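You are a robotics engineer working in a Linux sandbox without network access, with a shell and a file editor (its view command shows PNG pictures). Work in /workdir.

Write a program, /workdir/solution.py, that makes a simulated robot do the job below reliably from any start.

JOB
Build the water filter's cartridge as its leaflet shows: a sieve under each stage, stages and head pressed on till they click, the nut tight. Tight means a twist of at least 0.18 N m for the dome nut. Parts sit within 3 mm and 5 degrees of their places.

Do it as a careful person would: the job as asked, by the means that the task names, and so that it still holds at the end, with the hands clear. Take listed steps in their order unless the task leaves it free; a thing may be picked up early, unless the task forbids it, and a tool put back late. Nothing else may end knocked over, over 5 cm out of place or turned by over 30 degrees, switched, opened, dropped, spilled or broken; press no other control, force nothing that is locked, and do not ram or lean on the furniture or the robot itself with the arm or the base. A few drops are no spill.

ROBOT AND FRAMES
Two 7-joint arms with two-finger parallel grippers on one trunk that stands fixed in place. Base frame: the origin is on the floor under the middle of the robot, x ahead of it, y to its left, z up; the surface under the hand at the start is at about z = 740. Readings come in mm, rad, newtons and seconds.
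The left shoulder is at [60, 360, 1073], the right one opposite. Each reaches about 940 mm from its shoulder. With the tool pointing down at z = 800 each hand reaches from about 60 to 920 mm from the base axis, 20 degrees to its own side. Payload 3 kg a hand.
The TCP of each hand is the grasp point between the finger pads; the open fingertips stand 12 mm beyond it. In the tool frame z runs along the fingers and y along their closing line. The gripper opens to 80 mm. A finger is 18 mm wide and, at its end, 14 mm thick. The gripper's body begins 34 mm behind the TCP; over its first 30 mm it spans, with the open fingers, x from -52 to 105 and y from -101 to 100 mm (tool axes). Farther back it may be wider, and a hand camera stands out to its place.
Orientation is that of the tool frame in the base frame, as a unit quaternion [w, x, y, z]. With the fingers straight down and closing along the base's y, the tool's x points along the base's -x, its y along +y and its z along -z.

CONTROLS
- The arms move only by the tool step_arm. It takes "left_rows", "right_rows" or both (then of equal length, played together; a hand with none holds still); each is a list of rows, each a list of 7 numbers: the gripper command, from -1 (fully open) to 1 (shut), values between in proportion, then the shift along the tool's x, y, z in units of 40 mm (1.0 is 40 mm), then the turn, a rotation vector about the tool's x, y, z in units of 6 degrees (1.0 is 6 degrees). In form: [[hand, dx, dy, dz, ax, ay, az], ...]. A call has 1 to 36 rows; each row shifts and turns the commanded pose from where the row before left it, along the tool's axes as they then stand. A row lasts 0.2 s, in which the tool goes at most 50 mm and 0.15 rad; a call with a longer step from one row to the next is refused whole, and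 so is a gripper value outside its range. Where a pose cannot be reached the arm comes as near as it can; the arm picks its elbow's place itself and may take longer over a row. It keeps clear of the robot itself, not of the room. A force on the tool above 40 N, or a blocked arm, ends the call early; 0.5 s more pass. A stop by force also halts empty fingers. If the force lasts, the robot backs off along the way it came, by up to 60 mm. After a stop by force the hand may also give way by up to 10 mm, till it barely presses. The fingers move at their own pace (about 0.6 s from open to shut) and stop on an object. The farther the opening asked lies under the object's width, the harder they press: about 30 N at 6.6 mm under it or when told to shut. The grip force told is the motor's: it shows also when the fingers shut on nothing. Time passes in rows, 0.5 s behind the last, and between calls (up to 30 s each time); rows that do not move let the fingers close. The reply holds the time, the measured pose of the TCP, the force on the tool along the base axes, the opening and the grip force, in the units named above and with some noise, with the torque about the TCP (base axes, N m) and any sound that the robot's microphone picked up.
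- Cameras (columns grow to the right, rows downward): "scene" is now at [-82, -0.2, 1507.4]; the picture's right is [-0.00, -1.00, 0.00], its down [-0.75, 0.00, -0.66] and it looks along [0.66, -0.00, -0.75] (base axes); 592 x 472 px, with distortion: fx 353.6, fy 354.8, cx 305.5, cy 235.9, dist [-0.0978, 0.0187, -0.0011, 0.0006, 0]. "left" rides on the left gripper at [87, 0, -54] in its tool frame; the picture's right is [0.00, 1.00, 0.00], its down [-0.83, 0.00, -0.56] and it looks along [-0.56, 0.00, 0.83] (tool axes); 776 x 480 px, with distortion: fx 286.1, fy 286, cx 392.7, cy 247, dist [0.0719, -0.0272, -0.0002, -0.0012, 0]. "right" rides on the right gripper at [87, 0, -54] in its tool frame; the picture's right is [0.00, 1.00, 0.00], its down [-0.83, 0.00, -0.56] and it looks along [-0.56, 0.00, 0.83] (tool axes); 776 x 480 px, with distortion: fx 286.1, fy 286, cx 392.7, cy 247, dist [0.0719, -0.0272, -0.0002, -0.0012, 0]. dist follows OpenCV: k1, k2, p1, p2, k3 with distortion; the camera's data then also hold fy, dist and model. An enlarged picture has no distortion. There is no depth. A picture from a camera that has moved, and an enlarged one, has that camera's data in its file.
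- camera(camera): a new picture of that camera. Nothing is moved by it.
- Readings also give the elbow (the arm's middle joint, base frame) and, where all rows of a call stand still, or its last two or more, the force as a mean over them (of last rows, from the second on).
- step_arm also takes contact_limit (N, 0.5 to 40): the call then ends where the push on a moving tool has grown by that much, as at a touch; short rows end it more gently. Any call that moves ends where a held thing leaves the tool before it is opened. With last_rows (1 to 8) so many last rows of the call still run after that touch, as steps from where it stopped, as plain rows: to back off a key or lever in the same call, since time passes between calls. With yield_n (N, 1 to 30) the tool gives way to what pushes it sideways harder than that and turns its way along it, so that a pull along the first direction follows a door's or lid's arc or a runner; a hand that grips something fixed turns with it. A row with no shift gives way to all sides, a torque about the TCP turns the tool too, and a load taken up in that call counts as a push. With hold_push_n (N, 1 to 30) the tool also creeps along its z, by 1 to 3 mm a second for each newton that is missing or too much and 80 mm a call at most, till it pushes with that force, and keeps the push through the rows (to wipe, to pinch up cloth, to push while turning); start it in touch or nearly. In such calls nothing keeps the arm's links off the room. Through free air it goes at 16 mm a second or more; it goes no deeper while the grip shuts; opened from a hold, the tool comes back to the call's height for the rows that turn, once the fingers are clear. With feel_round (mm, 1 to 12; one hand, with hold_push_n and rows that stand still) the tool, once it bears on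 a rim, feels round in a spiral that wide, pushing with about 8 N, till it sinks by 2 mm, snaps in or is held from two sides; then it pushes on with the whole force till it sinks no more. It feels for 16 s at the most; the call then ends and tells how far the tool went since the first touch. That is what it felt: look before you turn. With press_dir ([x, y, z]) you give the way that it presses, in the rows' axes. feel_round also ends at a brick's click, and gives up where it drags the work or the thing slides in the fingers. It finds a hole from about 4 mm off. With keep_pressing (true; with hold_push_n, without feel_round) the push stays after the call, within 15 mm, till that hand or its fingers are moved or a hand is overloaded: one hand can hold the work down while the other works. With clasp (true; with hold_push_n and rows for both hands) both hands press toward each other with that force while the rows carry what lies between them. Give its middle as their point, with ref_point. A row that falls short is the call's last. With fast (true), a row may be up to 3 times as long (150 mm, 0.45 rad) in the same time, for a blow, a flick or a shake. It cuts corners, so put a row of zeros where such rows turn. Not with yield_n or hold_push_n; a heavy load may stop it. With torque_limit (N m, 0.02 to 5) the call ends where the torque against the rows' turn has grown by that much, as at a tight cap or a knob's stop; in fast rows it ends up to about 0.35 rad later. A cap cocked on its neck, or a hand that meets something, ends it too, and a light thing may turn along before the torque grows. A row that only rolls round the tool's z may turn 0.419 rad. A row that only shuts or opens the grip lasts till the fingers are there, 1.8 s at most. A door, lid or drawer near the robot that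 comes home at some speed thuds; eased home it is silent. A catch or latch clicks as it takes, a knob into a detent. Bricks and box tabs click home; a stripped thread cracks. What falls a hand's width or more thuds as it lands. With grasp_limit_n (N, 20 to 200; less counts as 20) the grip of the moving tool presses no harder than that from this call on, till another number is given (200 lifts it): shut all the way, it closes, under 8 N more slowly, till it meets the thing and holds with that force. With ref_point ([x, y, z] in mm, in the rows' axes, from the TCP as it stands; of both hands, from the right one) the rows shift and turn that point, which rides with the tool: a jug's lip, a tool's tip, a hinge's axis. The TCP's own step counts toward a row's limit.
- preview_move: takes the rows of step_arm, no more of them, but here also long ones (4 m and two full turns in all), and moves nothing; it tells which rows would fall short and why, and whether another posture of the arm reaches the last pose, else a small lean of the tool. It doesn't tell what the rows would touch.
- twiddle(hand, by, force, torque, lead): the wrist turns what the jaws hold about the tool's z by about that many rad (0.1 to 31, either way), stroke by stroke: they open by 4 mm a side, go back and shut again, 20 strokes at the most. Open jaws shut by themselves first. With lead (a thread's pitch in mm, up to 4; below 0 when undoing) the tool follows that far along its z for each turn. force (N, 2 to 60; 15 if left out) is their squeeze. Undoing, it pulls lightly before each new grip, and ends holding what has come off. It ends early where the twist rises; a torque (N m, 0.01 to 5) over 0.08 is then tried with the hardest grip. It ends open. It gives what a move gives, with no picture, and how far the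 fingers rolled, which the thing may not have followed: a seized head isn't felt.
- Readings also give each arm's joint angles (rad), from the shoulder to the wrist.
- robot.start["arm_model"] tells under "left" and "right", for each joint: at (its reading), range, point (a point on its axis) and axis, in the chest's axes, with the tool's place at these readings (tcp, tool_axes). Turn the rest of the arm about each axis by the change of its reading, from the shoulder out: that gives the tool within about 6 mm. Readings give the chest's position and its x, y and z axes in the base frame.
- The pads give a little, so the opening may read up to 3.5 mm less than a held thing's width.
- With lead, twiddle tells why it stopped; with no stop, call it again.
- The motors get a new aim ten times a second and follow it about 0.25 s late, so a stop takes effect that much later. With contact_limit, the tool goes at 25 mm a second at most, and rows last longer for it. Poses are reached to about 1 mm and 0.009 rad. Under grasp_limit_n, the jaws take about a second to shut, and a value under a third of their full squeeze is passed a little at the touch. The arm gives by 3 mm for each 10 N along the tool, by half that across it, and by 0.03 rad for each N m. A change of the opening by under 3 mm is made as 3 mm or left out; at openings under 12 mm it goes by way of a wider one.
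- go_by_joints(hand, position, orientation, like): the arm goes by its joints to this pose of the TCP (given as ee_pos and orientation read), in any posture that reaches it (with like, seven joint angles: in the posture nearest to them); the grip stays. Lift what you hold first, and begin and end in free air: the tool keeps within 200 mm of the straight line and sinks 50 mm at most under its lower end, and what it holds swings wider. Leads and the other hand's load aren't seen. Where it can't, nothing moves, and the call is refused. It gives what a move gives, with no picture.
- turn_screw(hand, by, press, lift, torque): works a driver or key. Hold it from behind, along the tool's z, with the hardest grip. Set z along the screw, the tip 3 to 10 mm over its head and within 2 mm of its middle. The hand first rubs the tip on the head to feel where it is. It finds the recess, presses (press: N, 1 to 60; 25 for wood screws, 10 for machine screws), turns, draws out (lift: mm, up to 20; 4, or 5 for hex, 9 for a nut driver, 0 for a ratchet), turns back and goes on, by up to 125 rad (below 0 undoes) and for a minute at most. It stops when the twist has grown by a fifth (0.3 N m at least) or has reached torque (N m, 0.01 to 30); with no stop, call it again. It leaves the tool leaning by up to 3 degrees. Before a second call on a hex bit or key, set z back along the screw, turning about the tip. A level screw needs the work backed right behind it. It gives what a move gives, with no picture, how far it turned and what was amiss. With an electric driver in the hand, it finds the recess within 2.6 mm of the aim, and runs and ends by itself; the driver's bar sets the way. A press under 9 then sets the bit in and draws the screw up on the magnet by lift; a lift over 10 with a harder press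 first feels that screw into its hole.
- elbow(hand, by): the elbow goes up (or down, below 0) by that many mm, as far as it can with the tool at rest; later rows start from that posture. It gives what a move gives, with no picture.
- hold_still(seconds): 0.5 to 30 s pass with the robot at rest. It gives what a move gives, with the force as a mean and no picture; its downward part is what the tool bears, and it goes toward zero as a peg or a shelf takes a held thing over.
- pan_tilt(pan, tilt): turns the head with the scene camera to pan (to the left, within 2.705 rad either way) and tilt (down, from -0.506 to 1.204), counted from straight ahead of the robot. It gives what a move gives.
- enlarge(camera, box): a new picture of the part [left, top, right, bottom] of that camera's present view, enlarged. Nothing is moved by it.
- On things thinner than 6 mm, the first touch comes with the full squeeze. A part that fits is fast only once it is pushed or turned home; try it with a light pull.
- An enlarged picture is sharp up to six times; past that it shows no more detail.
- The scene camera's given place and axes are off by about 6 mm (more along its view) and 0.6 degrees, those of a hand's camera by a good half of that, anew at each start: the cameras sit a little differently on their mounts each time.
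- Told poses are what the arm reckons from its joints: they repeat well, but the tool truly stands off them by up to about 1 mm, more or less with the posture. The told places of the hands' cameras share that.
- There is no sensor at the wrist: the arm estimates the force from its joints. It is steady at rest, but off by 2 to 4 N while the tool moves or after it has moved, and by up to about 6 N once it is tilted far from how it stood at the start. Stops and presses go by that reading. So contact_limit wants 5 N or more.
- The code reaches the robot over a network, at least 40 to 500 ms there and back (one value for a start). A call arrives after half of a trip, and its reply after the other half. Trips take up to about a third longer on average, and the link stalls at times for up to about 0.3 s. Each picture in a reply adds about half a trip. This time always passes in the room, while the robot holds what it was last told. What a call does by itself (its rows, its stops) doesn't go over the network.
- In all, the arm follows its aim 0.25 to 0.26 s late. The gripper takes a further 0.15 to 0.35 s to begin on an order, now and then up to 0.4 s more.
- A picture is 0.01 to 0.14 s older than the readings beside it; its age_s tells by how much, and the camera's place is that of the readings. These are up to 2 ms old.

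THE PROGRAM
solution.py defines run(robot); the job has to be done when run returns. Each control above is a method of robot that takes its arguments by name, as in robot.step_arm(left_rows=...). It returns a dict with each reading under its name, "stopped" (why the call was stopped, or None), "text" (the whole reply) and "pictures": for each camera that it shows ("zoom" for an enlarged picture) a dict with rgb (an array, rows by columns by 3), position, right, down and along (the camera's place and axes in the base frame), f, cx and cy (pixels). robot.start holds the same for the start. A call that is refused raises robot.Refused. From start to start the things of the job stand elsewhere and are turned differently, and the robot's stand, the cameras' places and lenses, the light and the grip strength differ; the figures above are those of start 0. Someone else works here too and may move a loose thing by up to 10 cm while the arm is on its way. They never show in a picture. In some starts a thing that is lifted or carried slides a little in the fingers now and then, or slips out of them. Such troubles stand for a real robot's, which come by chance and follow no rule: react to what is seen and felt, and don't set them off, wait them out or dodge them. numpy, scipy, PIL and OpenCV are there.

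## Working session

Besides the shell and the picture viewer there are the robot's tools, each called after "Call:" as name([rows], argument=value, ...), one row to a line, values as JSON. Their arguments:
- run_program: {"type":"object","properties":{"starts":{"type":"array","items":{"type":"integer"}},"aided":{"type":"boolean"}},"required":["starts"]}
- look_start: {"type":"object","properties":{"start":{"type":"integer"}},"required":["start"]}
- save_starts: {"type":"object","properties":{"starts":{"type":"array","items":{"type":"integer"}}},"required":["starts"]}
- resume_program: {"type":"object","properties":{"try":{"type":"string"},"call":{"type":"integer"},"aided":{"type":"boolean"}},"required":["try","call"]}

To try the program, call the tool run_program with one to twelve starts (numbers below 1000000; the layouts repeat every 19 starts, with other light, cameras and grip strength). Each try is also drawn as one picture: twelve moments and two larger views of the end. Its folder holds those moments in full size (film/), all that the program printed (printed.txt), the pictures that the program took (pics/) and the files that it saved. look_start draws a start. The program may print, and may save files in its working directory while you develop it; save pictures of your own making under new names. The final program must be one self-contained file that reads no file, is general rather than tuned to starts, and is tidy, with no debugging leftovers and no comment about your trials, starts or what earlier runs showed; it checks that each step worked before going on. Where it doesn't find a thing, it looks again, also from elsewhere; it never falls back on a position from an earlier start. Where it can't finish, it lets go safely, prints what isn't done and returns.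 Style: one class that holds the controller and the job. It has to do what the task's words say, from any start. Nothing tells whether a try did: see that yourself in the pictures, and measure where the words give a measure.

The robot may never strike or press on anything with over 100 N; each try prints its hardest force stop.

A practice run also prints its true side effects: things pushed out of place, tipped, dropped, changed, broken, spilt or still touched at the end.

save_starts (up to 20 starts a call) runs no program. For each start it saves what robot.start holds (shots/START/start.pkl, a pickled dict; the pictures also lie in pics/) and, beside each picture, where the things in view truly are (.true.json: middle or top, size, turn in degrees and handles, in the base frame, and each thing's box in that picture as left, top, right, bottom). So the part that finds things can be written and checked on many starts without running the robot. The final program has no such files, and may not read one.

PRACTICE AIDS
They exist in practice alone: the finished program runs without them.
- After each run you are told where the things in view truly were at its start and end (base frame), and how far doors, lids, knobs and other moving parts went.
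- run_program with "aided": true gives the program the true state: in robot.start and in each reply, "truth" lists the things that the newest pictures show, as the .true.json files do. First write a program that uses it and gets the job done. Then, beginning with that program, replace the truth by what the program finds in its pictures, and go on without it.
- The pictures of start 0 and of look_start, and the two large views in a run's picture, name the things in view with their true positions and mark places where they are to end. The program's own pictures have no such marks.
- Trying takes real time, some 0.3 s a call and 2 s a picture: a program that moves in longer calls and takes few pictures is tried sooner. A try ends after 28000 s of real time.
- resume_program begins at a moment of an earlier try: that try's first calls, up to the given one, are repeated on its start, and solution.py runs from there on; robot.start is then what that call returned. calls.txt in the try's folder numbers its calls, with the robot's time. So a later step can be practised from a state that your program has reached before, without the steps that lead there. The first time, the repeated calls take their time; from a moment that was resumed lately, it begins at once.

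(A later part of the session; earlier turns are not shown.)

```bash
cd /workdir && sed -n 1,520p src/f_job.py
```

```text
# ---------------------------------------------------------------- the job

class CartridgeBuilder:
    """Drives the robot through the job. A step that goes wrong raises RuntimeError and is tried anew."""

    def __init__(self, robot):
        self.robot, self.now = robot, robot.start
        self.arms = {hand: arm_from(robot.start, hand) for hand in HANDS}
        self.aim = {hand: self.tool(hand) for hand in HANDS}
        self.opening = dict.fromkeys(HANDS, 80)
        self.held = dict.fromkeys(HANDS)
        self.mount = {hand: np.eye(4) for hand in HANDS}
        self.cameras = {}
        self.rest = {}
        for hand, arm in self.arms.items():
            camera = as_view(robot.start["pictures"][hand], np.eye(4))
            self.cameras[hand] = Record(at=np.linalg.inv(self.tool(hand)) @ camera.told, f=camera.f,
                                        cx=camera.cx, cy=camera.cy, size=np.array(camera.rgb.shape[1::-1]))
            home, easy = pose([400, arm.side * 450, 1100], DOWN), np.array([0, 0, 0, 2, 0, 1.1, 0])
            track = follow(arm, easy, path([forward(arm, easy)[0], home], 40, .2))
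            self.rest[hand] = Record(tool=home, joints=track[-1])
        self.table = self.board = None
        self.leaflets, self.stands, self.tower, self.loose = [], [], [], []
        self.tower_lost = True
        self.tried = []
        self.clicks = 0
        self.steady = True

    # ------------------------------------------------------------ controls

    def call(self, control, **arguments):
        reply = getattr(self.robot, control)(**arguments)
        if "left_ee_pos" in reply:
            self.now, self.steady = reply, control == "hold_still"
        self.clicks += str(reply.get("heard")).count("snap")
        return reply

    def tool(self, hand):
        w, x, y, z = self.now[hand + "_orientation"]
        return pose(self.now[hand + "_ee_pos"], Rotation.from_quat([x, y, z, w]).as_matrix())

    def joints(self, hand):
        return np.array(self.now[hand + "_joint angles"], float)

    def width(self, hand):
        return self.now[hand + "_grip_width"]

    def off(self, hand, goal):
        """How far the tool is from a pose, in mm; a turn counts as much as it does 300 mm away."""
        step = step_between(self.tool(hand), goal)
        return max(np.linalg.norm(step[:3]), 300 * np.linalg.norm(step[3:]))

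    def move(self, hand, *stops, stride=40, bend=.14, **limits):
        """Takes the tool along straight lines. Tells whether it stopped short."""
        poses = [self.aim[hand]] + path([self.aim[hand], *stops], stride, bend)
        units = np.r_[[40] * 3, [np.radians(6)] * 3]
        fingers_at = 1 - min(self.opening[hand], 80) / 40
        rows = [[fingers_at, *(step_between(a, b) / units).tolist()] for a, b in zip(poses, poses[1:])]
        for first in range(0, len(rows), 36):
            stopped = self.call("step_arm", **{hand + "_rows": rows[first:first + 36]}, **limits)["stopped"]
            self.aim[hand] = poses[min(first + 36, len(rows))]
            if "left the tool" in stopped if stopped else not limits and self.off(hand, self.aim[hand]) > 12:
                self.call("hold_still", seconds=1)  # the fingers or a slow joint may still be on their way
            if stopped and "row's line" in stopped:
                way = unit((poses[-1] - poses[0])[:3, 3])
                self.aim[hand] = pose(way * (way @ (self.tool(hand) - self.aim[hand])[:3, 3])) @ self.aim[hand]
                return True
            if stopped or self.off(hand, self.aim[hand]) > (30 if limits else 20):
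                self.aim[hand] = self.tool(hand)
                return True
        return False

    def holds(self, hand):
        return bool(self.held[hand]) and self.width(hand) > 2

    def glide(self, hand, *stops, **options):
        """A move that has to arrive, with what the hand holds."""
        short = self.move(hand, *stops, **options)
        if short and not self.now["stopped"] and self.off(hand, stops[-1]) < 60:
            short = self.move(hand, stops[-1], **options)
        if self.held[hand] and not self.holds(hand):
            raise RuntimeError(f"the {self.held[hand].kind} left the hand")
        if short and np.linalg.norm((self.tool(hand) - stops[-1])[:3, 3]) > 3:
            raise RuntimeError(f"the {hand} arm was stopped on its way")

    def settle(self, hand, goal, within=.5, **options):
        """Goes to a pose in free air, and takes up what the arm has drifted by on its long ways."""
        for _ in range(5):
            self.glide(hand, goal, **options)
            miss = (self.tool(hand) - goal)[:3, 3]
            if np.linalg.norm(miss * (1, 1, .4)) < within:
                return
            self.aim[hand] = pose(.8 * miss) @ self.aim[hand]

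    def grip(self, hand, opening):
        self.opening[hand] = opening
        self.move(hand, self.aim[hand])

    def let_go(self, hand, opening):
        self.held[hand] = None
        self.grip(hand, opening)

    # ------------------------------------------------------------ the room, and ways through it

    def ground(self):
        table = ((-2000, -2000, -200), (2000, 2000, 0)), pose(TABLE * Z)
        return [table, self.board, *self.stands] if self.board else [table]

    def floor(self, points):
        """The height of the table or the board under points."""
        if not self.board:
            return np.full(len(points), BOARD)
        box, frame = self.board
        return np.where(distance(box, local(frame, points) * (1, 1, 0)) <= 0, BOARD, TABLE)

    def on_tower(self, part):
        return np.linalg.norm((part.frame - self.tower[0].frame)[:2, 3]) < 55

    def support(self, part):
        """The height of what a part lies on, as a function like floor."""
        lowest = place(part.frame, shape(part.kind).hull)[:, 2].min()
        return (lambda points: lowest) if self.on_tower(part) else self.floor

    def things(self, without=()):
        return [(part.kind, part.frame) for part in self.tower + self.loose if all(part is not p for p in without)]

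    def forget(self, part):
        self.loose = [other for other in self.loose if other is not part]

    def hand_solids(self, hand):
        return [(box, self.tool(hand)) for box in fingers(self.width(hand)) + HAND_BODY]

    def arm_solids(self, hand):
        balls = zip(LINK_RADII, map(pose, links(self.arms[hand], self.joints(hand))))
        return self.hand_solids(hand) + list(balls)

    def room(self, hand, poses, opening, track=None, touched=(), load=None, spare=0):
        """At each pose: how much room is left round the hand, its load and, with a track, the arm.
        The hand may come right up to the touched parts; from other things it keeps spare mm more."""
        points, keep = hand_points(round(opening))
        if load:
            hull = place(load.frame, shape(load.kind).hull)
            points, keep = np.vstack([points, hull]), np.r_[keep, np.full(len(hull), 4)]
        points, bare = np.array([place(tool, points) for tool in poses]), 0 * keep
        others = self.things(touched) + self.leaflets
        if track:
            points = np.hstack([points, [links(self.arms[hand], joints) for joints in track]])
            keep, bare = (np.r_[room, np.add(LINK_RADII, 8)] for room in (keep, bare))
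            others += self.arm_solids(OTHER[hand])
        return np.min([clearance(self.ground(), points, keep), clearance(others, points, keep + spare),
                       clearance([(part.kind, part.frame) for part in touched], points, bare)], 0)

    def bearing(self, hand, point):
        return heading_of(point[:3] - self.arms[hand].points[0])

    def neutral(self, hand, point):
        """The tool pointing down at a point, with the wrist in the middle of its range."""
        return pose(point, turn(Z, self.bearing(hand, point) - 30 * self.arms[hand].side) @ DOWN)

    def works(self, hand, stops, opening, joints=None, **how):
        """The joint angles on the way from stop to stop, for an arm that has come to the first from its
        rest or with these angles; None where it cannot go that way."""
        if self.room(hand, stops[:2], opening, **how).min() < 0:
            return None
        if joints is None:
            start = self.rest[hand]
            middle = self.neutral(hand, (start.tool[:3, 3] + stops[0][:3, 3]) / 2)
            track = follow(self.arms[hand], start.joints, path([start.tool, middle, stops[0]], 90, .3))
            if not track:
                return None
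            joints = track[-1]
        poses = stops[:1] + path(stops, 15, .3)
        track = follow(self.arms[hand], joints, poses)
        return track if track and self.room(hand, poses, opening, track, **how).min() >= 0 else None

    def ways(self, hand, goal, joints):
        """Lists of stops that lead to a goal with about these joint angles, the shortest first."""
        start, now, chance = self.tool(hand), self.joints(hand), np.random.default_rng(0)
        top = max(start[2, 3], goal[2, 3])
        ways = [[goal]] + [[raised(end, top + more - end[2, 3]) for end in (start, goal)] + [goal] for more in (0, 70)]
        swing = [forward(self.arms[hand], now + share * (joints - now))[0] for share in (1 / 3, 2 / 3)]
        for size in np.linspace(20, 220, 120):
            first, last = (raised(backed(end, chance.uniform(0, 60)), chance.uniform(0, size)) for end in (start, goal))
            shifts = size * chance.normal((-.2, 0, .4), .4) + size * chance.normal(0, .2, (2, 3))
            ways.append([first, *(pose(shift) @ stop for shift, stop in zip(shifts, swing)), last, goal])
        return ways[:3] + sorted(ways[3:], key=lambda way: len(path([start] + way, 30, .2)))

    def travel(self, hand, choices, opening=None, **how):
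        """Goes by a clear way to the first stop of one of the choices, such that its other stops can
        follow. Gives that choice."""
        arm, start, load = self.arms[hand], self.tool(hand), self.held[hand]
        opening = self.width(hand) if opening is None else opening
        ends = ((stops, track) for stops in choices if (track := self.works(hand, stops, opening, **how)))
        for stops, (joints, *_) in islice(ends, 6):
            for spare, way in product((12, 0), self.ways(hand, stops[0], joints)):
                poses = [start] + path([start] + way, 25, .2)
                track = follow(arm, self.joints(hand), poses)
                if not track or not self.works(hand, stops, opening, track[-1], **how):
                    continue
                room = self.room(hand, poses, opening, track, load=load, spare=spare)
                if room.min() >= min(0, room[0] - .5, room[-1] - .5):
                    self.opening[hand] = self.opening[hand] if load else opening
                    self.glide(hand, *np.repeat(way, 2, axis=0)[:-1], stride=30 if load else 45)
                    return stops
        raise RuntimeError(f"there is no clear way for the {hand} arm")

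    def at_rest(self, hand):
        return np.linalg.norm((self.tool(hand) - self.rest[hand].tool)[:3, 3]) < 15

    def park(self, hand):
        rest = self.rest[hand]
        if not self.at_rest(hand):
            self.travel(hand, [[rest.tool]])
        if abs(self.joints(hand) - rest.joints).max() > .15:
            self.call("go_by_joints", hand=hand, position=rest.tool[:3, 3].tolist(), orientation=[0, 0, 1, 0],
                      like=rest.joints.tolist())
            self.aim[hand] = self.tool(hand)

    # ------------------------------------------------------------ looking

    def look(self, hand, point=None, reach=0, without=()):
        """A picture of all that the hand's camera sees, or of what lies within reach of a point."""
        if not self.steady:  # a picture is a little older than the pose that is told with it
            self.call("hold_still", seconds=.5)
        camera = self.cameras[hand]
        camera.frame = self.tool(hand) @ camera.at @ self.mount[hand]
        middle, half = camera.size / 2, camera.size / 2
        if point is not None:
            rim = pixels(camera, point + surface(int(reach)))
            half = half * np.clip(np.max(np.ptp(rim, axis=0) / camera.size), 1 / 6, 1)
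            middle = np.clip((rim.min(0) + rim.max(0)) / 2, half, camera.size - half)
        box = np.r_[middle - half, middle + half].round().astype(int).tolist()
        picture = self.call("enlarge", camera=hand, box=box)["pictures"]["zoom"]
        view = as_view(picture, self.mount[hand], None if point is None else camera.cast)
        camera.cast = view.cast if point is None else camera.cast
        view.hand, view.blockers = hand, self.hand_solids(hand)[:6]
        cover(view, view.blockers)
        if point is None or point[2] < BOARD + 48:  # the cartridge stands out from all other things
            cover(view, self.things(without) + ([] if point is None else self.leaflets))
        return view

    def overview(self, without):
        """A wide picture from each hand."""
        views = [self.look(hand, without=without) for hand in HANDS]
        for view in views:
            cover(view, self.arm_solids(OTHER[view.hand]) + self.hand_solids(view.hand)[:7])
        return views

    def lookouts(self, without):
        """Overviews from one place after another. By the first, the table is mapped anew."""
        middle = self.board[1][1, 3] if self.board else -30
        for i, (x, y, lean) in enumerate(((600, 240, 20), (690, 170, 20), (480, 330, 15), (640, 400, 5))):
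            for hand, arm in self.arms.items():
                spots = [np.array([x - back, middle + arm.side * (y + back), 1150]) for back in range(0, 150, 20)]
                self.travel(hand, ([pose(spot, turn(Y, lean) @ DOWN)] for spot in spots), 80)
            views = self.overview(without)
            if i == 0:
                self.map_table(views)
            for view in views:
                cover(view, self.leaflets)
            yield views

    def map_table(self, views):
        self.table = find_table(views)
        self.board = find_board(views, self.table)
        self.leaflets = [find_leaflet(views, self.board, side) for side in (1, -1)]

    def find_tower(self):
        """Finds the cage with what is built on it. Gives each hand's picture of it from afar."""
        for views in self.lookouts(self.tower + self.loose):
            for _ in range(3):
                _, point, wide = strongest_spot(views, self.table, "purple", 35)
                cage = recognise(self.look(wide.hand, point, 105, self.tower + self.loose), "cage", point, self.floor)
                foot = cage.frame[:3, 3] * (1, 1, 0) + BOARD * Z
                self.tower = self.tower or [Record(kind="cage", frame=pose(foot))]
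                self.shift_tower(foot - self.tower[0].frame[:3, 3])
                if cage.mark > FAIR * .7 and self.fit_tower(wide.hand):
                    return {hand: self.look(hand, foot + 50 * Z, 85, self.tower) for hand in HANDS}
                cover(wide, [(45, pose(point))])
        raise RuntimeError("the cage is not in sight")

    def calibrate(self, hand, far_view):
        """Learns how the hand's camera really sits, from pictures of the cage in all parts of its view."""
        top, views = place(self.tower[0].frame, 55 * Z), [far_view]
        bearing = self.bearing(hand, top)
        for heading, seen_at in ((-70, (20, -80, 135)), (0, (0, 0, 105)), (70, (20, 80, 135))):
            rotations = [turn(Z, bearing) @ turn(Y, lean) @ turn(Z, heading) @ DOWN for lean in (0, -15, -30, -45)]
            self.travel(hand, ([pose(top, rotation) @ pose(np.negative(seen_at))] for rotation in rotations), 80)
            views.append(self.look(hand, top, 78, self.tower))
        cage = self.tower[0].frame
        for _ in range(3):
            finds = [recognise(view, "cage", place(cage, shape("cage").middle), self.floor, 35) for view in views]
            error, cage, discord = fit_mount(views, [find.frame for find in finds])
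            if min(find.mark for find in finds) > FAIR and discord < .5:
                self.mount[hand], self.tower[0].frame = error, cage
                return
        raise RuntimeError(f"the {hand} camera's pictures of the cage do not agree")

    def missing(self):
        kinds = ["cage"] + ORDER
        for part in self.tower + self.loose:
            kinds.remove(part.kind)
        return kinds

    def hunt(self, views, colour, size, kinds):
        """Enlarges one patch of a colour after another, till the missing parts of these kinds are found."""
        misses = 0
        while misses < 5 and (wanted := [kind for kind in kinds if kind in self.missing()]):
            amount, point, wide = strongest_spot(views, self.table, colour, size)
            if amount < .04:
                return
            view, finds = self.look(wide.hand, point, max(shape(kind).reach for kind in wanted) + 25), []
            seen = colours_at(view, window(view, point, 40, 2).points)
            for kind in sorted(wanted, key=lambda kind: -seen[STAGES.get(kind, "white")].sum()):
                finds.append(recognise(view, kind, point, self.floor))
                if finds[-1].mark > SURE:
                    break
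            best = max(finds, key=lambda find: find.mark)
            if best.mark > FAIR:
                if best.kind != "seal" and -9.5 < gap_under(best.kind, best.frame, self.floor) < 6:
                    best.frame = grounded(view, best.kind, best.frame, self.floor)
                self.loose.append(best)
                for view in views:
                    cover(view, [(best.kind, best.frame)], 3)
            else:
                misses += 1
                cover(wide, [(int(size + 14), pose(point))])

    def drop_gone(self, views):
        """Forgets the loose parts that are no longer where they were."""
        for part in self.loose:
            seeing = [view for view in views if shows(view, place(part.frame, shape(part.kind).middle))]
            if seeing and max(likeness(view, part.kind, part.frame) for view in seeing) < .35:
                self.forget(part)

    def survey(self, needed):
        """Finds the parts that are missing, from further places till the needed ones are among them."""
        for views in self.lookouts(self.loose):
            self.drop_gone(views)
            for view in views:
                cover(view, self.things(), 3)
            self.hunt(views, "purple", 15, [*STAGES, "head"])
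            self.hunt(views, "blue", 9, ["seal"])
            self.hunt(views, "white", 12, ["sieve", "dome"])
            self.hunt(views, "white", 7, ["nut"])
            if all(needed.count(kind) <= sum(part.kind == kind for part in self.loose) for kind in needed):
                break
        for hand in HANDS:
            self.park(hand)

    def take_stock(self, needed):
        self.drop_gone(self.overview(self.loose))
        if self.missing():
            self.survey(needed)

    def inspect(self, hand, part, slack=14):
        """Measures a loose part from close by till it shows twice in one place, or else forgets it."""
        model = shape(part.kind)
        for slack in (slack, 14, 14, 14, 14):
            middle = place(part.frame, model.middle)
            view = self.look(hand, middle, model.reach + slack, [part] + self.tower)
            found = recognise(view, part.kind, middle, self.support(part), slack, [part.frame])
            if found.mark < FAIR:
                break
            part.frame = levelled(view, found)
            if gap_under(part.kind, part.frame, lambda points: TABLE) < -2:
                part.frame = grounded(view, part.kind, part.frame, lambda points: TABLE)
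            if np.linalg.norm(place(part.frame, model.middle) - middle) < 4:
                return
        self.forget(part)
        raise RuntimeError(f"the {part.kind} is not where it was")

    def see_load(self, hand):
        """Measures how the part sits in the fingers, where it may have slid or swung."""
        part, tool = self.held[hand], self.tool(hand)
        model, expected = shape(part.kind), tool @ part.frame
        view = self.look(hand, place(expected, model.middle), model.reach + 12)
        axis = unit(part.frame[:3, 2] * (1, 0, 1))
        centred = pose(part.frame[:3, 3] * (1, 0, 1), np.stack([np.cross(Y, axis), Y, axis], 1))
        spins = (0, -12, 12, -24, 24) if part.kind == "nut" else (0,)
        guesses = [tool @ pose([x, 0, z], turn(Y, swung)) @ centred @ pose(rotation=turn(Z, spin))
                   for swung, z, x, spin in product((0, -14, 14, -30, 30, -48, 48), (0, 5, -5, 10), (0, -5, 5), spins)]

        def belief(frame):
            return np.exp(-.5 * (max(abs(local(tool, frame[:3, 3])[1]) - 1.5, 0) / 2) ** 2)

        if part.kind == "seal":  # the rubber is squeezed along the picture's width
            view.frame = view.frame @ np.diag([.89, 1, 1, 1])
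        found = confirm(view, part.kind, guesses, "X", belief)
        if found.mark < .35:
            raise RuntimeError(f"the {part.kind} does not show in the hand")
        frame = np.linalg.inv(tool) @ levelled(view, found, expected[:3, 2])
        slid, sight = (frame - part.frame)[:3, 3], unit((frame - self.cameras[hand].at)[:3, 3])
        if model.reach < 24 and abs(np.cross(slid, sight)[1]) < 2 and abs(slid @ sight) < 5:
            frame = pose(-(slid @ sight) * sight) @ frame  # a small, squeezed part's size tells its distance badly
        part.frame = frame

    def shift_tower(self, shift):
        for part in self.tower:
            part.frame = pose(shift) @ part.frame

    def fit_tower(self, hand):
        """Measures where the cartridge stands, by its topmost parts. Tells whether they showed there."""
        top = [part for part in self.tower if part.kind not in ("sieve", "seal", "nut")][-2:]
        middle = place(top[-1].frame, shape(top[-1].kind).middle + 10 * Z)
        view = self.look(hand, middle, shape(top[-1].kind).reach + 14, self.tower)
        if self.held[hand]:
            view.blockers.append((self.held[hand].kind, self.load_pose(hand)))
        finds = []
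        for start in [0 * X] + [3 * turn(Z, heading) @ X for heading in range(0, 360, 60)]:
            shift, share = fit_stack(view, [(part.kind, pose(start) @ part.frame) for part in top])
            finds.append((share, start + shift))
        share, shift = max(finds, key=lambda find: find[0])
        self.tower_lost = share < FAIR
        if not self.tower_lost:
            self.shift_tower(shift)
        return not self.tower_lost

    def see_tower(self, hand):
        if not self.fit_tower(hand):
            raise RuntimeError("the cartridge is not where it was")

    # ------------------------------------------------------------ choosing a grip

    def fitted(self, kind):
        return next(part for part in self.tower if part.kind == kind)

    def seat(self, kind):
        """The pose in which a part is to end, and how high above it the part begins to go in or on."""
        if kind in ON_STUD:
            return pose(self.fitted("head").frame[:3, 3] + ON_STUD[kind] * Z), shape("head").height - ON_STUD[kind]
        below = [part for part in self.tower if part.kind != "sieve"][-1]
        depth = 14.8 if kind == "sieve" else 10.3
        return pose(below.frame[:3, 3] + (shape(below.kind).height - depth) * Z), depth

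    def headings(self, hand, point, in_hand):
        """The upright attitudes of a held part, those first that leave the wrist most at ease."""
        closing = heading_of(in_hand[1, :3]) - 90
        return [turn(Z, self.bearing(hand, point) + offset - closing) for offset in EASY_FIRST]

    def fittings(self, hand, kind, in_hand):
        """Ways onto the cartridge: the tool's poses high over the place, at the mouth and at the end."""
        seat, depth = self.seat(kind)
        for rotation in self.headings(hand, seat[:3, 3], in_hand):
            turns = (90, 0, -90, -100) if kind == "nut" else (0,)
            tools = [pose(seat[:3, 3], turn(Z, degrees) @ rotation) @ np.linalg.inv(in_hand) for degrees in turns]
            ends = [raised(tool, 20 if kind == "seal" else 1) for tool in tools]
            yield [raised(tools[0], depth + 45), raised(tools[0], depth), *ends]

    def spots(self, part):
        """Free and level places within reach of both hands."""
        x, y = np.mgrid[420:600:30, -210:211:30].reshape(2, -1)
        points = np.stack([x, y + self.tower[0].frame[1, 3] / 2, 0 * x], 1)
        points[:, 2] = self.floor(points)
        rims = points[:, None] + ring(50, 0, 20)[0]
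        level = np.ptp(self.floor(rims.reshape(-1, 3)).reshape(len(points), -1), axis=1) == 0
        inside = [cv2.pointPolygonTest(self.table, tuple(point[:2]), True) for point in points]
        free = np.minimum(clearance(self.things([part]) + self.stands, points[:, None] + 15 * Z), inside).clip(0, 110)
        merit = free + points[:, 2] - .1 * np.linalg.norm(points - part.frame[:3, 3], axis=1)
        return [points[i] for i in np.argsort(-merit) if level[i] and free[i] > 55][:3]

    def set_downs(self, hand, kind, in_hand, opening, spots, tilt):
        """Ways to set a held part down with so much tilt left: the tool's poses over the place, at the
        place, and drawn back."""
        model, (points, keep) = shape(kind), hand_points(round(opening))
        lean = heading_of(in_hand[[2, 0], 2] * (-1, 1))
        for spot in spots:
            for tool in self.attitudes_at(hand, spot, [lean - np.copysign(tilt, lean)], EASY_FIRST[::3]):
                tool = pose(spot - place(tool @ in_hand, model.middle)) @ tool
                part_low = place(tool @ in_hand, model.hull)[:, 2].min() - spot[2]
                lift = max(-part_low, spot[2] + np.max(keep + .5 - place(tool, points)[:, 2]))
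                if part_low + lift < 8:
                    tool = raised(tool, lift)
                    yield [raised(tool, 40), tool, backed(tool, 45)]

    def options(self, part, grips):
        """The ways for either hand to take a part by one of these grips, the handiest first."""
        frame, options = squared(part.kind, part.frame), []
        for grip in grips:
            tool = tool_on(frame, grip, self.floor)
            if tool is None:
                continue
            in_hand = np.linalg.inv(tool) @ frame
            depth = min(bite(part.kind, in_hand), 5) if grip.rough else 5
            for hand in HANDS:
                apart = [step_between(old.tool, tool) for old in self.tried if old.hand == hand]
                if any(np.linalg.norm(step[:3]) < 10 and np.linalg.norm(step[3:]) < .2 for step in apart):
                    continue
                twist = abs(wrapped(heading_of(tool[:3, 1]) - 90 - self.bearing(hand, frame[:3, 3])))
                far = sum(np.linalg.norm(at[:3, 3] - self.arms[hand].points[0]) for at in (frame, self.tower[0].frame))
                cost = angle(tool[:3, 2], -Z) / 2 + abs(grip.lean) + twist / 8 + far / 10 + 40 * abs(tool[2, 1])
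                cost += 60 * sum(np.linalg.norm(step[3:]) < .7 for step in apart)
                options.append(Record(hand=hand, grip=grip, tool=tool, cost=cost - 10 * depth, in_hand=in_hand))
        return sorted(options, key=lambda option: option.cost)

    def plan(self, part, resorts=RESORTS):
        """The hand and the grip for a part, by the first of the resorts that serves; None if none does."""
        spots, touched = self.spots(part), [part] + self.tower * int(self.on_tower(part))
        placeable = {}

        def can_place(option, tilt):
            hand, grip = option.hand, option.grip
            key = hand, *option.in_hand[:3, 2].round(1), round(grip.width), tilt
            if key not in placeable:
                ways = (self.fittings(hand, part.kind, option.in_hand) if tilt is None else
                        self.set_downs(hand, part.kind, option.in_hand, grip.width + 10, spots, tilt))
                near = [part] + self.tower * (tilt is None)
                placeable[key] = any(self.works(hand, way, grip.width + 6, touched=near) for way in ways)
            return placeable[key]

        for grips, play, spare, tilts in resorts:
            options = self.options(part, grips(part.kind, squared(part.kind, part.frame), play))
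            reachable = {}
            for tilt, (i, option) in product(tilts, enumerate(options)):
                if tilt is None and not option.grip.final:
                    continue
                if i not in reachable:
                    reachable[i] = self.works(option.hand, fetching(option.tool), option.grip.opening,
```

```bash
cd /workdir && sed -n 520,920p src/f_job.py
```

```text
                    reachable[i] = self.works(option.hand, fetching(option.tool), option.grip.opening,
                                              touched=touched, spare=spare)
                if reachable[i] and can_place(option, tilt):
                    option.tilt, option.how = tilt, dict(touched=touched, spare=min(spare - 2, 0))
                    return option
        return None

    # ------------------------------------------------------------ handling

    def pick(self, part, resorts=RESORTS):
        """Takes a loose part and lifts it. Gives the plan that it was taken by."""
        for _ in range(4):
            plan = self.plan(part, resorts)
            if not plan:
                self.forget(part)
                raise RuntimeError(f"no hand can take the {part.kind}")
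            self.tried.append(plan)
            hand, grip, planned = plan.hand, plan.grip, squared(part.kind, part.frame)
            self.park(OTHER[hand])
            self.travel(hand, [fetching(plan.tool)], grip.opening, **plan.how)
            self.inspect(hand, part)
            frame = alike(part.kind, part.frame, planned)
            tool = tool_on(frame, grip, self.floor)
            shift = np.linalg.norm(frame[:3, 3] - planned[:3, 3])
            if shift > 8 or unlike(part.kind, frame, planned) > 10:
                self.tried.pop()
            elif tool is not None and self.works(hand, fetching(tool), grip.opening, self.joints(hand), **plan.how):
                break
        else:
            raise RuntimeError(f"the {part.kind} does not lie still")
        self.settle(hand, backed(tool, 35), 1)
        self.glide(hand, raised(tool, -1 if grip.rough else 0), stride=5, contact_limit=9)
        self.grip(hand, 0)
        if not grip.least < self.width(hand) < grip.width + 3:
            raise RuntimeError(f"the fingers did not close on the {part.kind}")
        self.forget(part)
        self.held[hand] = Record(kind=part.kind, frame=np.linalg.inv(self.tool(hand)) @ frame, width=self.width(hand))
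        self.glide(hand, raised(self.aim[hand], 8), raised(self.aim[hand], 50), stride=12)
        self.tried.pop()
        return plan

    def set_down(self, hand):
        """Stands the held part on a free place, as upright as the hand allows."""
        part = self.held[hand]
        opening = min(part.width + 14, 80)
        spots = self.spots(Record(frame=self.tool(hand)))
        ways = (way for tilt in range(0, 181, 5)
                for way in self.set_downs(hand, part.kind, part.frame, opening - 4, spots, tilt))
        _, place_at, _ = self.travel(hand, ways, opening - 4)
        self.move(hand, place_at, stride=5, contact_limit=7)
        frame = self.load_pose(hand)
        self.let_go(hand, opening)
        self.glide(hand, backed(self.aim[hand], 60), stride=15)
        frame[:3, :3] = swing(frame[:3, 2], Z) @ frame[:3, :3]
        part.frame = raised(frame, -gap_under(part.kind, frame, self.floor))
        self.loose.append(part)
        over = place(part.frame, (shape(part.kind).height + 60) * Z)
        self.travel(hand, ([tool] for tool in self.attitudes_at(hand, over, (0, -20), EASY_FIRST)), 70)
        self.inspect(hand, part, 32)

    def next_part(self, kind):
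        """Of the loose parts of a kind that are easy to take, the one nearest to the cartridge."""
        parts = sorted((part for part in self.loose if part.kind == kind),
                       key=lambda part: np.linalg.norm((part.frame - self.tower[0].frame)[:2, 3]))
        if not parts:
            raise RuntimeError(f"the {kind} is not in sight")
        return next((part for part in parts if self.plan(part, EASY)), parts[0])

    def fetch(self, kind):
        """Gets a part into a hand that can take it onto the cartridge. Gives that hand."""
        for _ in range(6):
            self.take_stock([kind])
            plan = self.pick(self.next_part(kind))
            if plan.tilt is None:
                return plan.hand
            self.set_down(plan.hand)
            self.park(plan.hand)
        raise RuntimeError(f"the {kind} does not stand up")

    def load_pose(self, hand):
        return self.tool(hand) @ self.held[hand].frame

    def sink(self, hand, depth, force, stride=2):
        """Goes straight down by depth mm, or till the push has grown by force."""
        self.move(hand, raised(self.aim[hand], -depth), stride=stride, contact_limit=force)

    def line_up(self, hand, shift):
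        """Brings the held part upright and just over the mouth of its place, but for a shift. Gives the place."""
        part = self.held[hand]
        for _ in range(2):
            self.travel(hand, self.fittings(hand, part.kind, part.frame), touched=self.tower)
            if part.kind == "nut":
                self.hold_head(OTHER[hand])
            self.see_tower(hand)
            self.see_load(hand)
            if angle(self.load_pose(hand)[:3, 2], Z) < 6:
                break
        (seat, depth), now = self.seat(part.kind), self.load_pose(hand)
        upright = pose(seat[:3, 3] + shift + (depth + 2.5) * Z, swing(now[:3, 2], Z) @ now[:3, :3])
        goal = upright @ np.linalg.inv(part.frame)
        self.settle(hand, raised(goal, 12), 1.5, stride=15)
        self.settle(hand, goal, stride=3, contact_limit=7)
        return seat

    def above(self, hand, seat):
        """How high the held part still is above its place."""
        return self.load_pose(hand)[2, 3] - seat[2, 3]

    def enter(self, hand, force, down_to, within):
        """Lowers the held part toward a height over its place, till it meets a force. It has to get
        within so many mm of the place. Gives the place."""
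        for shift in SHIFTS:
            seat, over = self.line_up(hand, shift), self.aim[hand]
            self.sink(hand, self.above(hand, seat) - down_to, force)
            if self.holds(hand) and self.above(hand, seat) < within:
                return seat
            self.glide(hand, raised(over, 20), stride=10)
        raise RuntimeError(f"the {self.held[hand].kind} does not go in")

    def is_seated(self, hand, kind):
        """Looks whether a part sits in its place."""
        model, (seat, _) = shape(kind), self.seat(kind)
        view = self.look(hand, place(seat, model.middle), model.reach + 12, self.tower)
        view.blockers += [(part.kind, part.frame) for part in self.tower if part.kind != kind][-1:]
        found = confirm(view, kind, [seat] + [pose(2 * way) @ seat for way in (X, -X, Y, -Y)])
        frame = levelled(view, found)
        miss = frame[:3, 3] - seat[:3, 3]
        return found.mark > .35 and max(np.hypot(*miss[:2]), abs(miss[2])) < 2.8 and angle(frame[:3, 2], Z) < 4.5

    def nearer_hand(self):
        """Leaves the cartridge to the hand that is nearer to it. Gives that hand."""
        hand = min(HANDS, key=lambda hand: np.linalg.norm(self.tower[0].frame[:3, 3] - self.arms[hand].points[0]))
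        self.park(OTHER[hand])
        return hand

    def attitudes_at(self, hand, point, leans, offsets):
        """Poses of the tool at a point: leaned by so much, and turned by so much to the hand's own side."""
        bearing, side = self.bearing(hand, point), self.arms[hand].side
        return (pose(point, turn(Z, bearing + side * offset) @ turn(Y, lean) @ DOWN)
                for lean in leans for offset in offsets)

    def check_top(self, kind):
        """Looks whether a part has come to lie on the cartridge. Tells whether it is fitted."""
        hand, model, (seat, depth) = self.nearer_hand(), shape(kind), self.seat(kind)
        over = place(seat, max(depth + 30, model.height + 40) * Z)
        tools = self.attitudes_at(hand, over, (0, -20), (0, -25, 25, -50, 50))
        self.travel(hand, ([raised(tool, more)] for tool in tools for more in (0, 30)), 60)
        self.see_tower(hand)
        seat, _ = self.seat(kind)
        if kind in ("sieve", "dome", "seal") and self.is_seated(hand, kind):
            self.tower.append(Record(kind=kind, frame=seat))
            return True
        finds = []
        for guess in (raised(seat, height) for height in np.linspace(0, depth, int(depth / 15) + 2)):
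            middle, floor = place(guess, model.middle), self.support(Record(kind=kind, frame=guess))
            view = self.look(hand, middle, model.reach + 25, self.tower)
            finds.append(recognise(view, kind, middle, floor, 20, [guess]))
        best = max(finds, key=lambda find: find.mark)
        doubt = .13 if kind in ("dome", "nut") else 0  # they are as white as what they go onto
        if best.mark > FAIR + doubt and self.on_tower(best):
            self.loose.append(best)
        self.park(hand)
        return False

    def push_down(self, hand):
        """Pushes the seal down the stud, with a finger lying flat on it at each side."""
        seat, depth = self.seat("seal")
        ends = self.attitudes_at(hand, place(seat, 15 * Z), [-86], EASY_FIRST)
        start, _ = self.travel(hand, ([raised(end, depth + 4), raised(end, 1)] for end in ends), 20, touched=self.tower)
        self.settle(hand, start)
        self.sink(hand, depth + 25, 28, 3)
        self.glide(hand, start, stride=10)

    def hold_head(self, hand):
        """Takes the head's cap from the side, so that it cannot turn with the nut."""
        if self.opening[hand] == 0:
            return
        cap = place(self.fitted("head").frame, 17 * Z)
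        holds = self.attitudes_at(hand, cap, (-88, -75), (-30, -45, -15, -60, 0, -75, 15, 30))
        _, hold = self.travel(hand, ([backed(hold, 75), hold] for hold in holds), 80, touched=self.tower)
        self.see_tower(hand)
        hold[:3, 3] = place(self.fitted("head").frame, 17 * Z)
        self.settle(hand, backed(hold, 50), 2)
        self.settle(hand, hold, stride=5, contact_limit=9)
        self.grip(hand, 0)
        if not 52 < self.width(hand) < 61:
            raise RuntimeError("the fingers did not close on the head")

    def twist(self, hand):
        """The torque that the hand puts on the nut, as both arms feel it. Only its changes can be trusted."""
        return (self.now[hand + "_moment"][2] - self.now[OTHER[hand] + "_moment"][2]) / 2

    def turn_nut(self, hand, degrees, bend, limit=TIGHT + .05):
        """Turns the gripped nut down its thread, or till the torque has grown by a limit. Tells whether it has."""
        axis = self.seat("nut")[0][:3, 3]
        stops = [pose(axis - PITCH * a / 360 * Z, turn(Z, -a)) @ pose(-axis) @ self.aim[hand]
                 for a in np.linspace(0, degrees, int(np.radians(degrees) / bend) + 2)[1:]]
        return self.move(hand, *stops, bend=bend, torque_limit=limit)

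    def see_nut(self, hand):
        """Measures how far down the stud the nut is, and how its wings stand."""
        nut, (seat, depth) = self.fitted("nut"), self.seat("nut")
        view = self.look(hand, place(nut.frame, 10 * Z), 34, self.tower)
        foot = np.r_[seat[:2, 3], nut.frame[2, 3]]
        guesses = [pose(foot + z * Z, turn(Z, lag) @ nut.frame[:3, :3])
                   for z in (-.5, -2.5, 1.5) for lag in sorted(range(-72, 97, 12), key=abs)]
        found = confirm(view, "nut", guesses, "xXY")
        if found.mark < .35 or np.linalg.norm((found.frame - seat)[:2, 3]) > 3:
            raise RuntimeError("the nut does not show on the stud")
        nut.frame = pose(np.r_[foot[:2], found.frame[2, 3]], found.frame[:3, :3])
        return nut.frame[2, 3] - seat[2, 3]

    # ------------------------------------------------------------ the steps

    def get_bearings(self):
        far_views = self.find_tower()
        for hand in HANDS:
            self.park(OTHER[hand])
            self.calibrate(hand, far_views[hand])
        self.park(HANDS[-1])
        self.survey(ORDER)
        self.stands = [(SEAL_STAND, pose(part.frame[:3, 3], self.board[1][:3, :3]))
                       for part in self.loose if part.kind == "seal"]

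    def lay_out(self):
        """Moves to free places the parts that would be hard to get at once the cartridge has grown."""
        self.take_stock([])
        later = copy(self)
        later.tower = list(self.tower)
        for kind in ORDER:
            if any(part.kind == kind for part in later.loose):
                part = later.next_part(kind)
                if not later.plan(part, EASY) and self.plan(part, ASIDE):
                    self.set_down(self.pick(part, ASIDE).hand)
                    self.clear_hands()
                later.forget(part)
            later.tower.append(Record(kind=kind, frame=later.seat(kind)[0]))

    def lay_in(self, kind):
        """Lays a sieve into the top socket, or the dome over the stud."""
        hand = self.fetch(kind)
        seat = self.enter(hand, 7, -3, 3)
        self.let_go(hand, 18 if kind == "sieve" else 78)
        self.glide(hand, raised(self.aim[hand], 55), stride=12)
        if not self.is_seated(hand, kind):
            raise RuntimeError(f"the {kind} does not sit in its place")
        self.tower.append(Record(kind=kind, frame=seat))

    def press_on(self, kind):
        """Presses a stage or the head into the top socket till it clicks."""
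        hand, clicks = self.fetch(kind), self.clicks
        seat = self.enter(hand, 13, -4, 5)
        for force in (26, 32, 36):
            if self.clicks == clicks:
                self.sink(hand, 30, force, 1.5)
        if self.clicks == clicks:
            raise RuntimeError(f"the {kind} did not click")
        self.tower.append(Record(kind=kind, frame=seat))
        self.let_go(hand, min(self.width(hand) + 24, 80))

    def slip_on(self, kind):
        """Slips the seal over the stud, unless it hangs there already, and pushes it down to the head."""
        hanging = [part for part in self.loose if part.kind == kind and self.on_tower(part)]
        if hanging:
            self.forget(hanging[0])
        else:
            hand = self.fetch(kind)
            self.enter(hand, 24, 22, 46)
            self.let_go(hand, 60)
            self.glide(hand, raised(self.aim[hand], 55), stride=12)
        self.push_down(self.nearer_hand())
        if not self.check_top(kind):
            raise RuntimeError("the seal does not lie on the head")

    def start_nut(self, kind):
        """Sets the nut on the stud and turns it till the thread holds it against a light pull."""
        hand = self.fetch(kind)
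        for shift in SHIFTS:
            self.line_up(hand, shift)
            self.sink(hand, 6.5, 14, 1)
            self.turn_nut(hand, 180, .25)
            before = self.tool(hand)[2, 3]
            level = raised(self.aim[hand], before - self.aim[hand][2, 3])
            self.move(hand, raised(level, 4.5), stride=1.5)
            if self.holds(hand) and self.tool(hand)[2, 3] - before < 2.2:
                self.move(hand, level)
                self.tower.append(Record(kind=kind, frame=self.load_pose(hand), hand=hand))
                return self.let_go(hand, 52)
            self.glide(hand, raised(self.aim[hand], 25), stride=10)
        raise RuntimeError("the nut does not take the thread")

    def tighten(self):
        """Runs the nut down by half turns, till it has twice felt tight on the dome."""
        hand = self.fitted("nut").hand
        if self.at_rest(hand):
            self.travel(hand, self.fittings(hand, "nut", pose(13.5 * Z, DOWN)), 52, touched=self.tower)
            self.hold_head(OTHER[hand])
            self.see_tower(hand)
        times_tight = 0
        for _ in range(24):
            near = self.see_nut(hand) < 2.2
            times_tight += self.stroke(hand, self.regrip_nut(hand), near) and near
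            if times_tight == 2:
                return
        raise RuntimeError("the nut does not get tight")

    def stroke(self, hand, degrees, gently):
        """Turns the nut so far or till it resists, and lets go. Tells whether it withstood the torque for tight."""
        slack, end, stalls = self.twist(hand), heading_of(self.tool(hand)[:3, 0]) - degrees, 0
        self.turn_nut(hand, degrees, .12 if gently else .3)
        for _ in range(36):
            to_go = wrapped(heading_of(self.tool(hand)[:3, 0]) - end - 90) + 90
            if to_go < 5 or stalls == 3 or self.twist(hand) - slack > TIGHT:
                break
            stalls += self.turn_nut(hand, 5 if gently else to_go, .2, TIGHT + .25)
        self.fitted("nut").frame[:3, :3] = turn(Z, heading_of(self.tool(hand)[:3, 0]))
        twist = self.twist(hand)
        self.grip(hand, 52)
        return stalls == 3 or twist - self.twist(hand) > TIGHT - .1

    def regrip_nut(self, hand):
        """Turns the open hand back and takes the nut by its hub. Gives how far the wrist can then turn it."""
        nut, now = self.fitted("nut").frame, self.aim[hand]
        ahead = (heading_of(nut[:3, 0]) - heading_of(now[:3, 0])) % 180

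        def turned(start, end):
            return [pose(nut[:3, 3] + 13.5 * Z, turn(Z, heading_of(now[:3, 0]) + 180 + a) @ DOWN)
                    for a in np.linspace(start, end, 4)]

        for degrees, back in product((180, 150, 120, 90), (ahead + 180, ahead, ahead - 180)):
            poses = path([now, *turned(0, back), *turned(back, back - degrees)], 30, .2)
            if follow(self.arms[hand], self.joints(hand), poses):
                self.glide(hand, *turned(0, back), bend=.3)
                self.settle(hand, self.aim[hand], 1.2)
                self.grip(hand, 0)
                if not 15 < self.width(hand) < 22:
                    raise RuntimeError("the fingers did not close on the nut")
                return degrees
        raise RuntimeError("the wrist cannot turn the nut")

    # ------------------------------------------------------------ the whole job

    def clear_hands(self):
        """Sets down what the hands still hold, and takes them away from the work."""
        for hand in sorted(HANDS, key=lambda hand: self.tool(hand)[2, 2]):
            if self.opening[hand] == 0 and not self.holds(hand):
                self.let_go(hand, min(self.width(hand) + 22, 80))
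            self.draw_back(hand)
        for hand in sorted(HANDS, key=lambda hand: (self.holds(hand), self.tool(hand)[2, 2])):
            if self.holds(hand):
                self.set_down(hand)
            self.park(hand)

    def draw_back(self, hand):
        """Draws the hand away from what is close by, the way that leaves it most room."""
        tool, opening, load = self.tool(hand), self.width(hand), self.held[hand]
        if self.room(hand, [tool], opening, load=load)[0] < 25:
            end = max(backed(tool, 60), raised(tool, 60),
                      key=lambda end: self.room(hand, path([tool, end], 5, 1), opening, load=load).clip(None, 4).sum())
            self.move(hand, pose((end - tool)[:3, 3]) @ self.aim[hand], stride=12)

    def persist(self, step, *kind):
        """Does a step, and after a setback takes stock and tries again. Tells whether it got done."""
        self.tried, count = [], len(self.tower)
        for attempt in range(8):
            try:
                if attempt or step != self.tighten:
                    self.clear_hands()
                if self.tower_lost and step != self.get_bearings:
                    self.find_tower()
                    self.clear_hands()
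                if kind and len(self.tower) > count:
                    return True
                if kind and attempt and kind[0] in self.missing() and self.check_top(*kind):
                    return True
                step(*kind)
                return True
            except (RuntimeError, self.robot.Refused) as setback:
                print(f"Setback: {setback}.")
        return False

    def steps(self):
        """The steps in their order: the name, the method and the part of each."""
        ways = {"sieve": self.lay_in, "dome": self.lay_in, "seal": self.slip_on, "nut": self.start_nut}
        return [("finding the parts", self.get_bearings), ("laying the parts out", self.lay_out),
                *((f"fitting the {kind}", ways.get(kind, self.press_on), kind) for kind in ORDER),
                ("tightening the nut", self.tighten)]

    def build(self):
        steps = self.steps()
        while steps and self.persist(*steps[0][1:]):
            del steps[0]
        if not self.persist(self.clear_hands):
            steps.append(("clearing the hands",))
        print("Not done: " + ", ".join(step[0] for step in steps) if steps else "The cartridge is built.")


def run(robot):
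    CartridgeBuilder(robot).build()
```

```bash
cd /workdir && cat src/d_arm.py && grep -n "def fingers" -A60 src/a_shapes.py | head -120; cat /tmp/t5.py; cat /tmp/t6.py; cat dev/env.py; ls runs | tail -20
```

```text
# ---------------------------------------------------------------- the arm's kinematics

def arm_from(readings, hand):
    """The arm's joints as screws in the base frame."""
    model = readings["arm_model"][hand]
    chest = pose(readings["chest position"], np.transpose(readings["chest axes"]))
    axes = unit(np.array(model["axis"]) @ chest[:3, :3].T)
    tool = chest @ pose(model["tcp"], Rotation.from_matrix(np.transpose(model["tool_axes"])).as_matrix())
    return Record(at=np.array(model["at"]), limits=np.array(model["range"]).T, points=place(chest, model["point"]),
                  axes=axes, cross=np.cross(np.eye(3), axes[:, None]), tool=tool, side=1 if hand == "left" else -1)


def forward(arm, joints):
    """The tool's pose, and a point on each joint's axis with that axis."""
    a = (joints - arm.at)[:, None, None]
    moves = np.tile(np.eye(4), (7, 1, 1))
    moves[:, :3, :3] += np.sin(a) * arm.cross + (1 - np.cos(a)) * (arm.cross @ arm.cross)
    moves[:, :3, 3] = arm.points - (moves[:, :3, :3] @ arm.points[..., None])[..., 0]
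    for i in range(1, 7):
        moves[i] = moves[i - 1] @ moves[i]
    points, axes = ((moves[:, :3, :3] @ v[..., None])[..., 0] for v in (arm.points, arm.axes))
    return moves[6] @ arm.tool, points + moves[:, :3, 3], axes


def follow(arm, joints, poses):
    """The joint angles at each pose of a path, or None where the arm cannot go along it with ease."""
    low = np.minimum(np.maximum(arm.limits[0] + .1, [-9, -9, -9, .62, -9, -9, -9]), joints - .01)
    high = np.maximum(arm.limits[1] - .1, joints + .01)
    track = []
    for goal in poses:
        before = joints
        for _ in range(8):
            tool, points, axes = forward(arm, joints)
            error = (step_between(tool, goal).reshape(2, 3) @ tool[:3, :3].T / [[300], [1]]).ravel()
            if abs(error).max() < .004:
                break
            jacobian = np.hstack([np.cross(axes, tool[:3, 3] - points) / 300, axes])
            joints = joints + jacobian @ np.linalg.solve(jacobian.T @ jacobian + 1e-4 * np.eye(6), error)
        if abs(error).max() > .004 or abs(joints - before).max() > .7 or any(joints < low) or any(joints > high):
            return None
        track.append(joints)
    return track


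LINK_RADII = (46, 46, 48, 46, 50, 52, 54, 42, 42, 58, 60, 70, 30, 30)


def links(arm, joints):
    """The middles of balls that fill the wrist and the forearm, whose bulge is on the arm's inner side."""
    tool, points, axes = forward(arm, joints)
    wrist, back, bulge = points[4], arm.side * axes[4], -arm.side * axes[5]
    column = place(tool, np.outer([-125, -165, -207, -245], Z))
    forearm = [wrist + a * back + b * bulge for a, b in ((0, 0), (0, 78), (70, 80), (140, 70), (210, 35), (280, 0))]
    flange = place(tool, [(60, 0, -122), (-60, 0, -122)])
    return np.vstack([column, (column[2] + wrist) / 2, forearm, points[3], flange])


def fingers(opening):
    half = opening / 2
    return [((-x, min(side * half, side * (half + thick)), near), (x, max(side * half, side * (half + thick)), far))
            for side in (1, -1) for x, thick, near, far in ((9, 14, -8, 12), (10, 21, -17, -8), (11, 27, -34, -17))]


HAND_BODY = [((-22, -101, -50), (22, 101, -34)), ((-31, -101, -100), (31, 101, -50)),
             ((-52, -18, -90), (-30, 18, -48)), ((30, -26, -100), (105, 26, -54))]


@lru_cache(None)
def hand_points(opening):
    """Points on the fingers and the hand's body (tool frame), and the room that each is to keep."""
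    near = np.vstack([surface(box, 7) for box in fingers(opening)])
    far = np.vstack([surface(box, 13) for box in HAND_BODY])
    return np.vstack([near, far]), np.r_[np.full(len(near), 1.5), np.full(len(far), 6)]


def clearance(solids, points, room=0):
    """For each set of points: the least room that is left over to any of the solids."""
    gaps = [np.min(distance(solid, local(at, points)) - room, -1) for solid, at in solids]
    return np.min(gaps + [np.full(np.shape(points)[:-2], 999.)], 0)
exec(open('/workdir/dev/env.py').read())
b=builder_of('031_start150',516)
V=pickle.load(open('/workdir/runs/031_start150/views.pkl','rb'))
def show(b,f):
    b.loose=[Record(kind='nut',frame=f)]
    for i,res in enumerate(RESORTS):
        t=time.time(); r=b.plan(b.loose[0],[res])
        if r: print('  ',i,res[0].__name__,res[1:3],(r.hand,'w',round(float(r.grip.width),1),'lean',r.grip.lean,'slope',round(angle(r.tool[:3,2],-Z)),'heading',round(heading_of(r.tool[:3,1])-90),'tilt',r.tilt,'bite',round(bite('nut',r.in_hand),1)),f'{time.time()-t:.1f}s')
print(b.leaflets[1][1][:3,3]); show(b,V[1]['frame'])
b=builder_of('030_start150',375); f=b.loose[0].frame
for dx in (0,3):
    b.leaflets[1][1][0,3]+=dx; print(dx); show(b,f)
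exec(open('/workdir/dev/env.py').read())
b=builder_of('030_start150',375); part=b.loose[0]
V=pickle.load(open('/workdir/runs/030_start150/views.pkl','rb')); f=part.frame=[v for v in V if v.get('n')==68][0]['frame']
b.leaflets[1][1][0,3]+=3
print(f, place(f,[(20.85,0,11.5),(-20.85,0,11.5),(18.15,0,4.8),(19.1,0,20.5)]))
for gs in (grips_on,rough_grips_on):
  for g in gs('nut',f,8):
    t0=backed(f@g.spot,g.sink)
    if abs(wrapped(heading_of(t0[:3,1])-90-180))>20 or t0[0,2]<0 or g.width<30: continue
    t=tool_on(f,g,b.floor)
    if t is None: print(gs.__name__,g.lean,round(angle(t0[:3,2],-Z)),'None'); continue
    print(gs.__name__,g.lean,round(angle(t[:3,2],-Z)),round(heading_of(t[:3,1])-90),t[:3,3],'bite',bite('nut',np.linalg.inv(t)@f).round(1),'room',b.room('right',fetching(t),g.opening,touched=[part]),'ik',bool(b.works('right',fetching(t),g.opening,touched=[part],spare=-30)))
import pickle,glob,time,sys,json
exec(''.join(open(f).read() for f in sorted(glob.glob('/workdir/src/*.py')))); exec(open('/workdir/tools/dbg.py').read())
np.set_printoptions(precision=2,suppress=True,linewidth=200)
STARTS=(19,21,22,23,24,29,30,32,33,36,37)
KIND={'sieve disc':'sieve','rubber seal':'seal','ceramic dome':'dome','clay bead stage':'clay stage','sand stage':'sand stage','zeolite stage':'zeolite stage','carbon stage':'carbon stage','cartridge head':'head','dome nut':'nut','mineral stone cage':'cage'}
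def load(s): return pickle.load(open(f'/workdir/runs/011_start{s}/data.pkl','rb'))
def pic(p): return dict(p,rgb=cv2.imdecode(p['rgb'],1))
def find(D,w): return [t for t in D['truth'] if w in t['name']]
def scene_of(D):
    t=find(D,'board')[0]; B=pose(t['centre'][:2]+[752],turn(Z,t['yaw']+90))
    def floor(p):
        l=local(B,p); return np.where((abs(l[...,0])<140)&(abs(l[...,1])<340),752.,740.)
    L=[(((0,-230,0),(4,230,305)),pose(l['centre'][:2]+[740],turn(Z,l['yaw']+90))@pose([-96.5,0,0],turn(Y,29))) for l in find(D,'leaflet')]
    return B,floor,L
def views_of(run):
    V=pickle.load(open(f'/workdir/runs/{run}/views.pkl','rb')); out=[]
    for d in V:
        v=Record(**d['view']); v.rgb=np.sqrt(cv2.imdecode(d['jpg'],1).astype(np.float32)+8); v.known=cv2.imdecode(d['known'],0).astype(np.float32)
        v.cast=getattr(v,'cast',colour_cast(v.rgb))
        out.append(Record(**{k:x for k,x in d.items() if k not in('view','jpg','known')},v=v))
    return out
def at_rest_now(b):
    now={}
    for h in HANDS:
        r=b.rest[h]; x,y,z,w=Rotation.from_matrix(r.tool[:3,:3]).as_quat()
        now.update({h+'_ee_pos':r.tool[:3,3],h+'_orientation':[w,x,y,z],h+'_joint angles':r.joints,h+'_grip_width':80})
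    return now
def builder_of(run,key):
    S=pickle.load(open(f'/workdir/runs/{run}/state.pkl','rb'))
    b=CartridgeBuilder.__new__(CartridgeBuilder); b.tried=[]
    for k,v in S[key].items(): setattr(b,k,pickle.loads(v))
    b.now=at_rest_now(b); return b
def view_of(run,n,hand,b,cast=None):
    d=f'/workdir/runs/{run}/pics/{int(n):03d}_zoom'
    j=json.load(open(d+'.json')); j['rgb']=cv2.imread(d+'.png')[...,::-1]
    v=as_view(j,b.mount[hand],cast); v.hand=hand; v.tool=v.told@np.linalg.inv(b.cameras[hand].at); return v
def wide_pairs(run):
    fs=sorted(glob.glob(f'/workdir/runs/{run}/pics/*zoom.json'),key=lambda f:int(f.split('/')[-1].split('_')[0]))
    js=[(int(f.split('/')[-1].split('_')[0]),json.load(open(f))) for f in fs]
    return [(a,c,j['position']) for (a,j),(c,k) in zip(js,js[1:]) if c==a+1 and j['f']<300 and k['f']<300]
030_start116
030_start124
030_start131
030_start135
030_start150
030_start169
031_start150
032_start150
033_start118
033_start125
033_start127
033_start132
033_start154
033_start173
033_start188
033_start192
033_start207
033_start226
033_start245
033_start264
```

```bash
cd /workdir && ls runs/033_start207 && for s in 188 207 226 264 154 173 192; do echo == $s; grep -i -n "leaflet" runs/033_start$s/*.txt | cut -c1-220 | head -20; done
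```

```text
calls.txt
film
film.png
log.txt
pics
printed.txt
sheet0.jpg
sheet1.jpg
sheet2.jpg
solution.py
state.pkl
views.pkl
== 188
== 207
== 226
== 264
== 154
== 173
== 192
```

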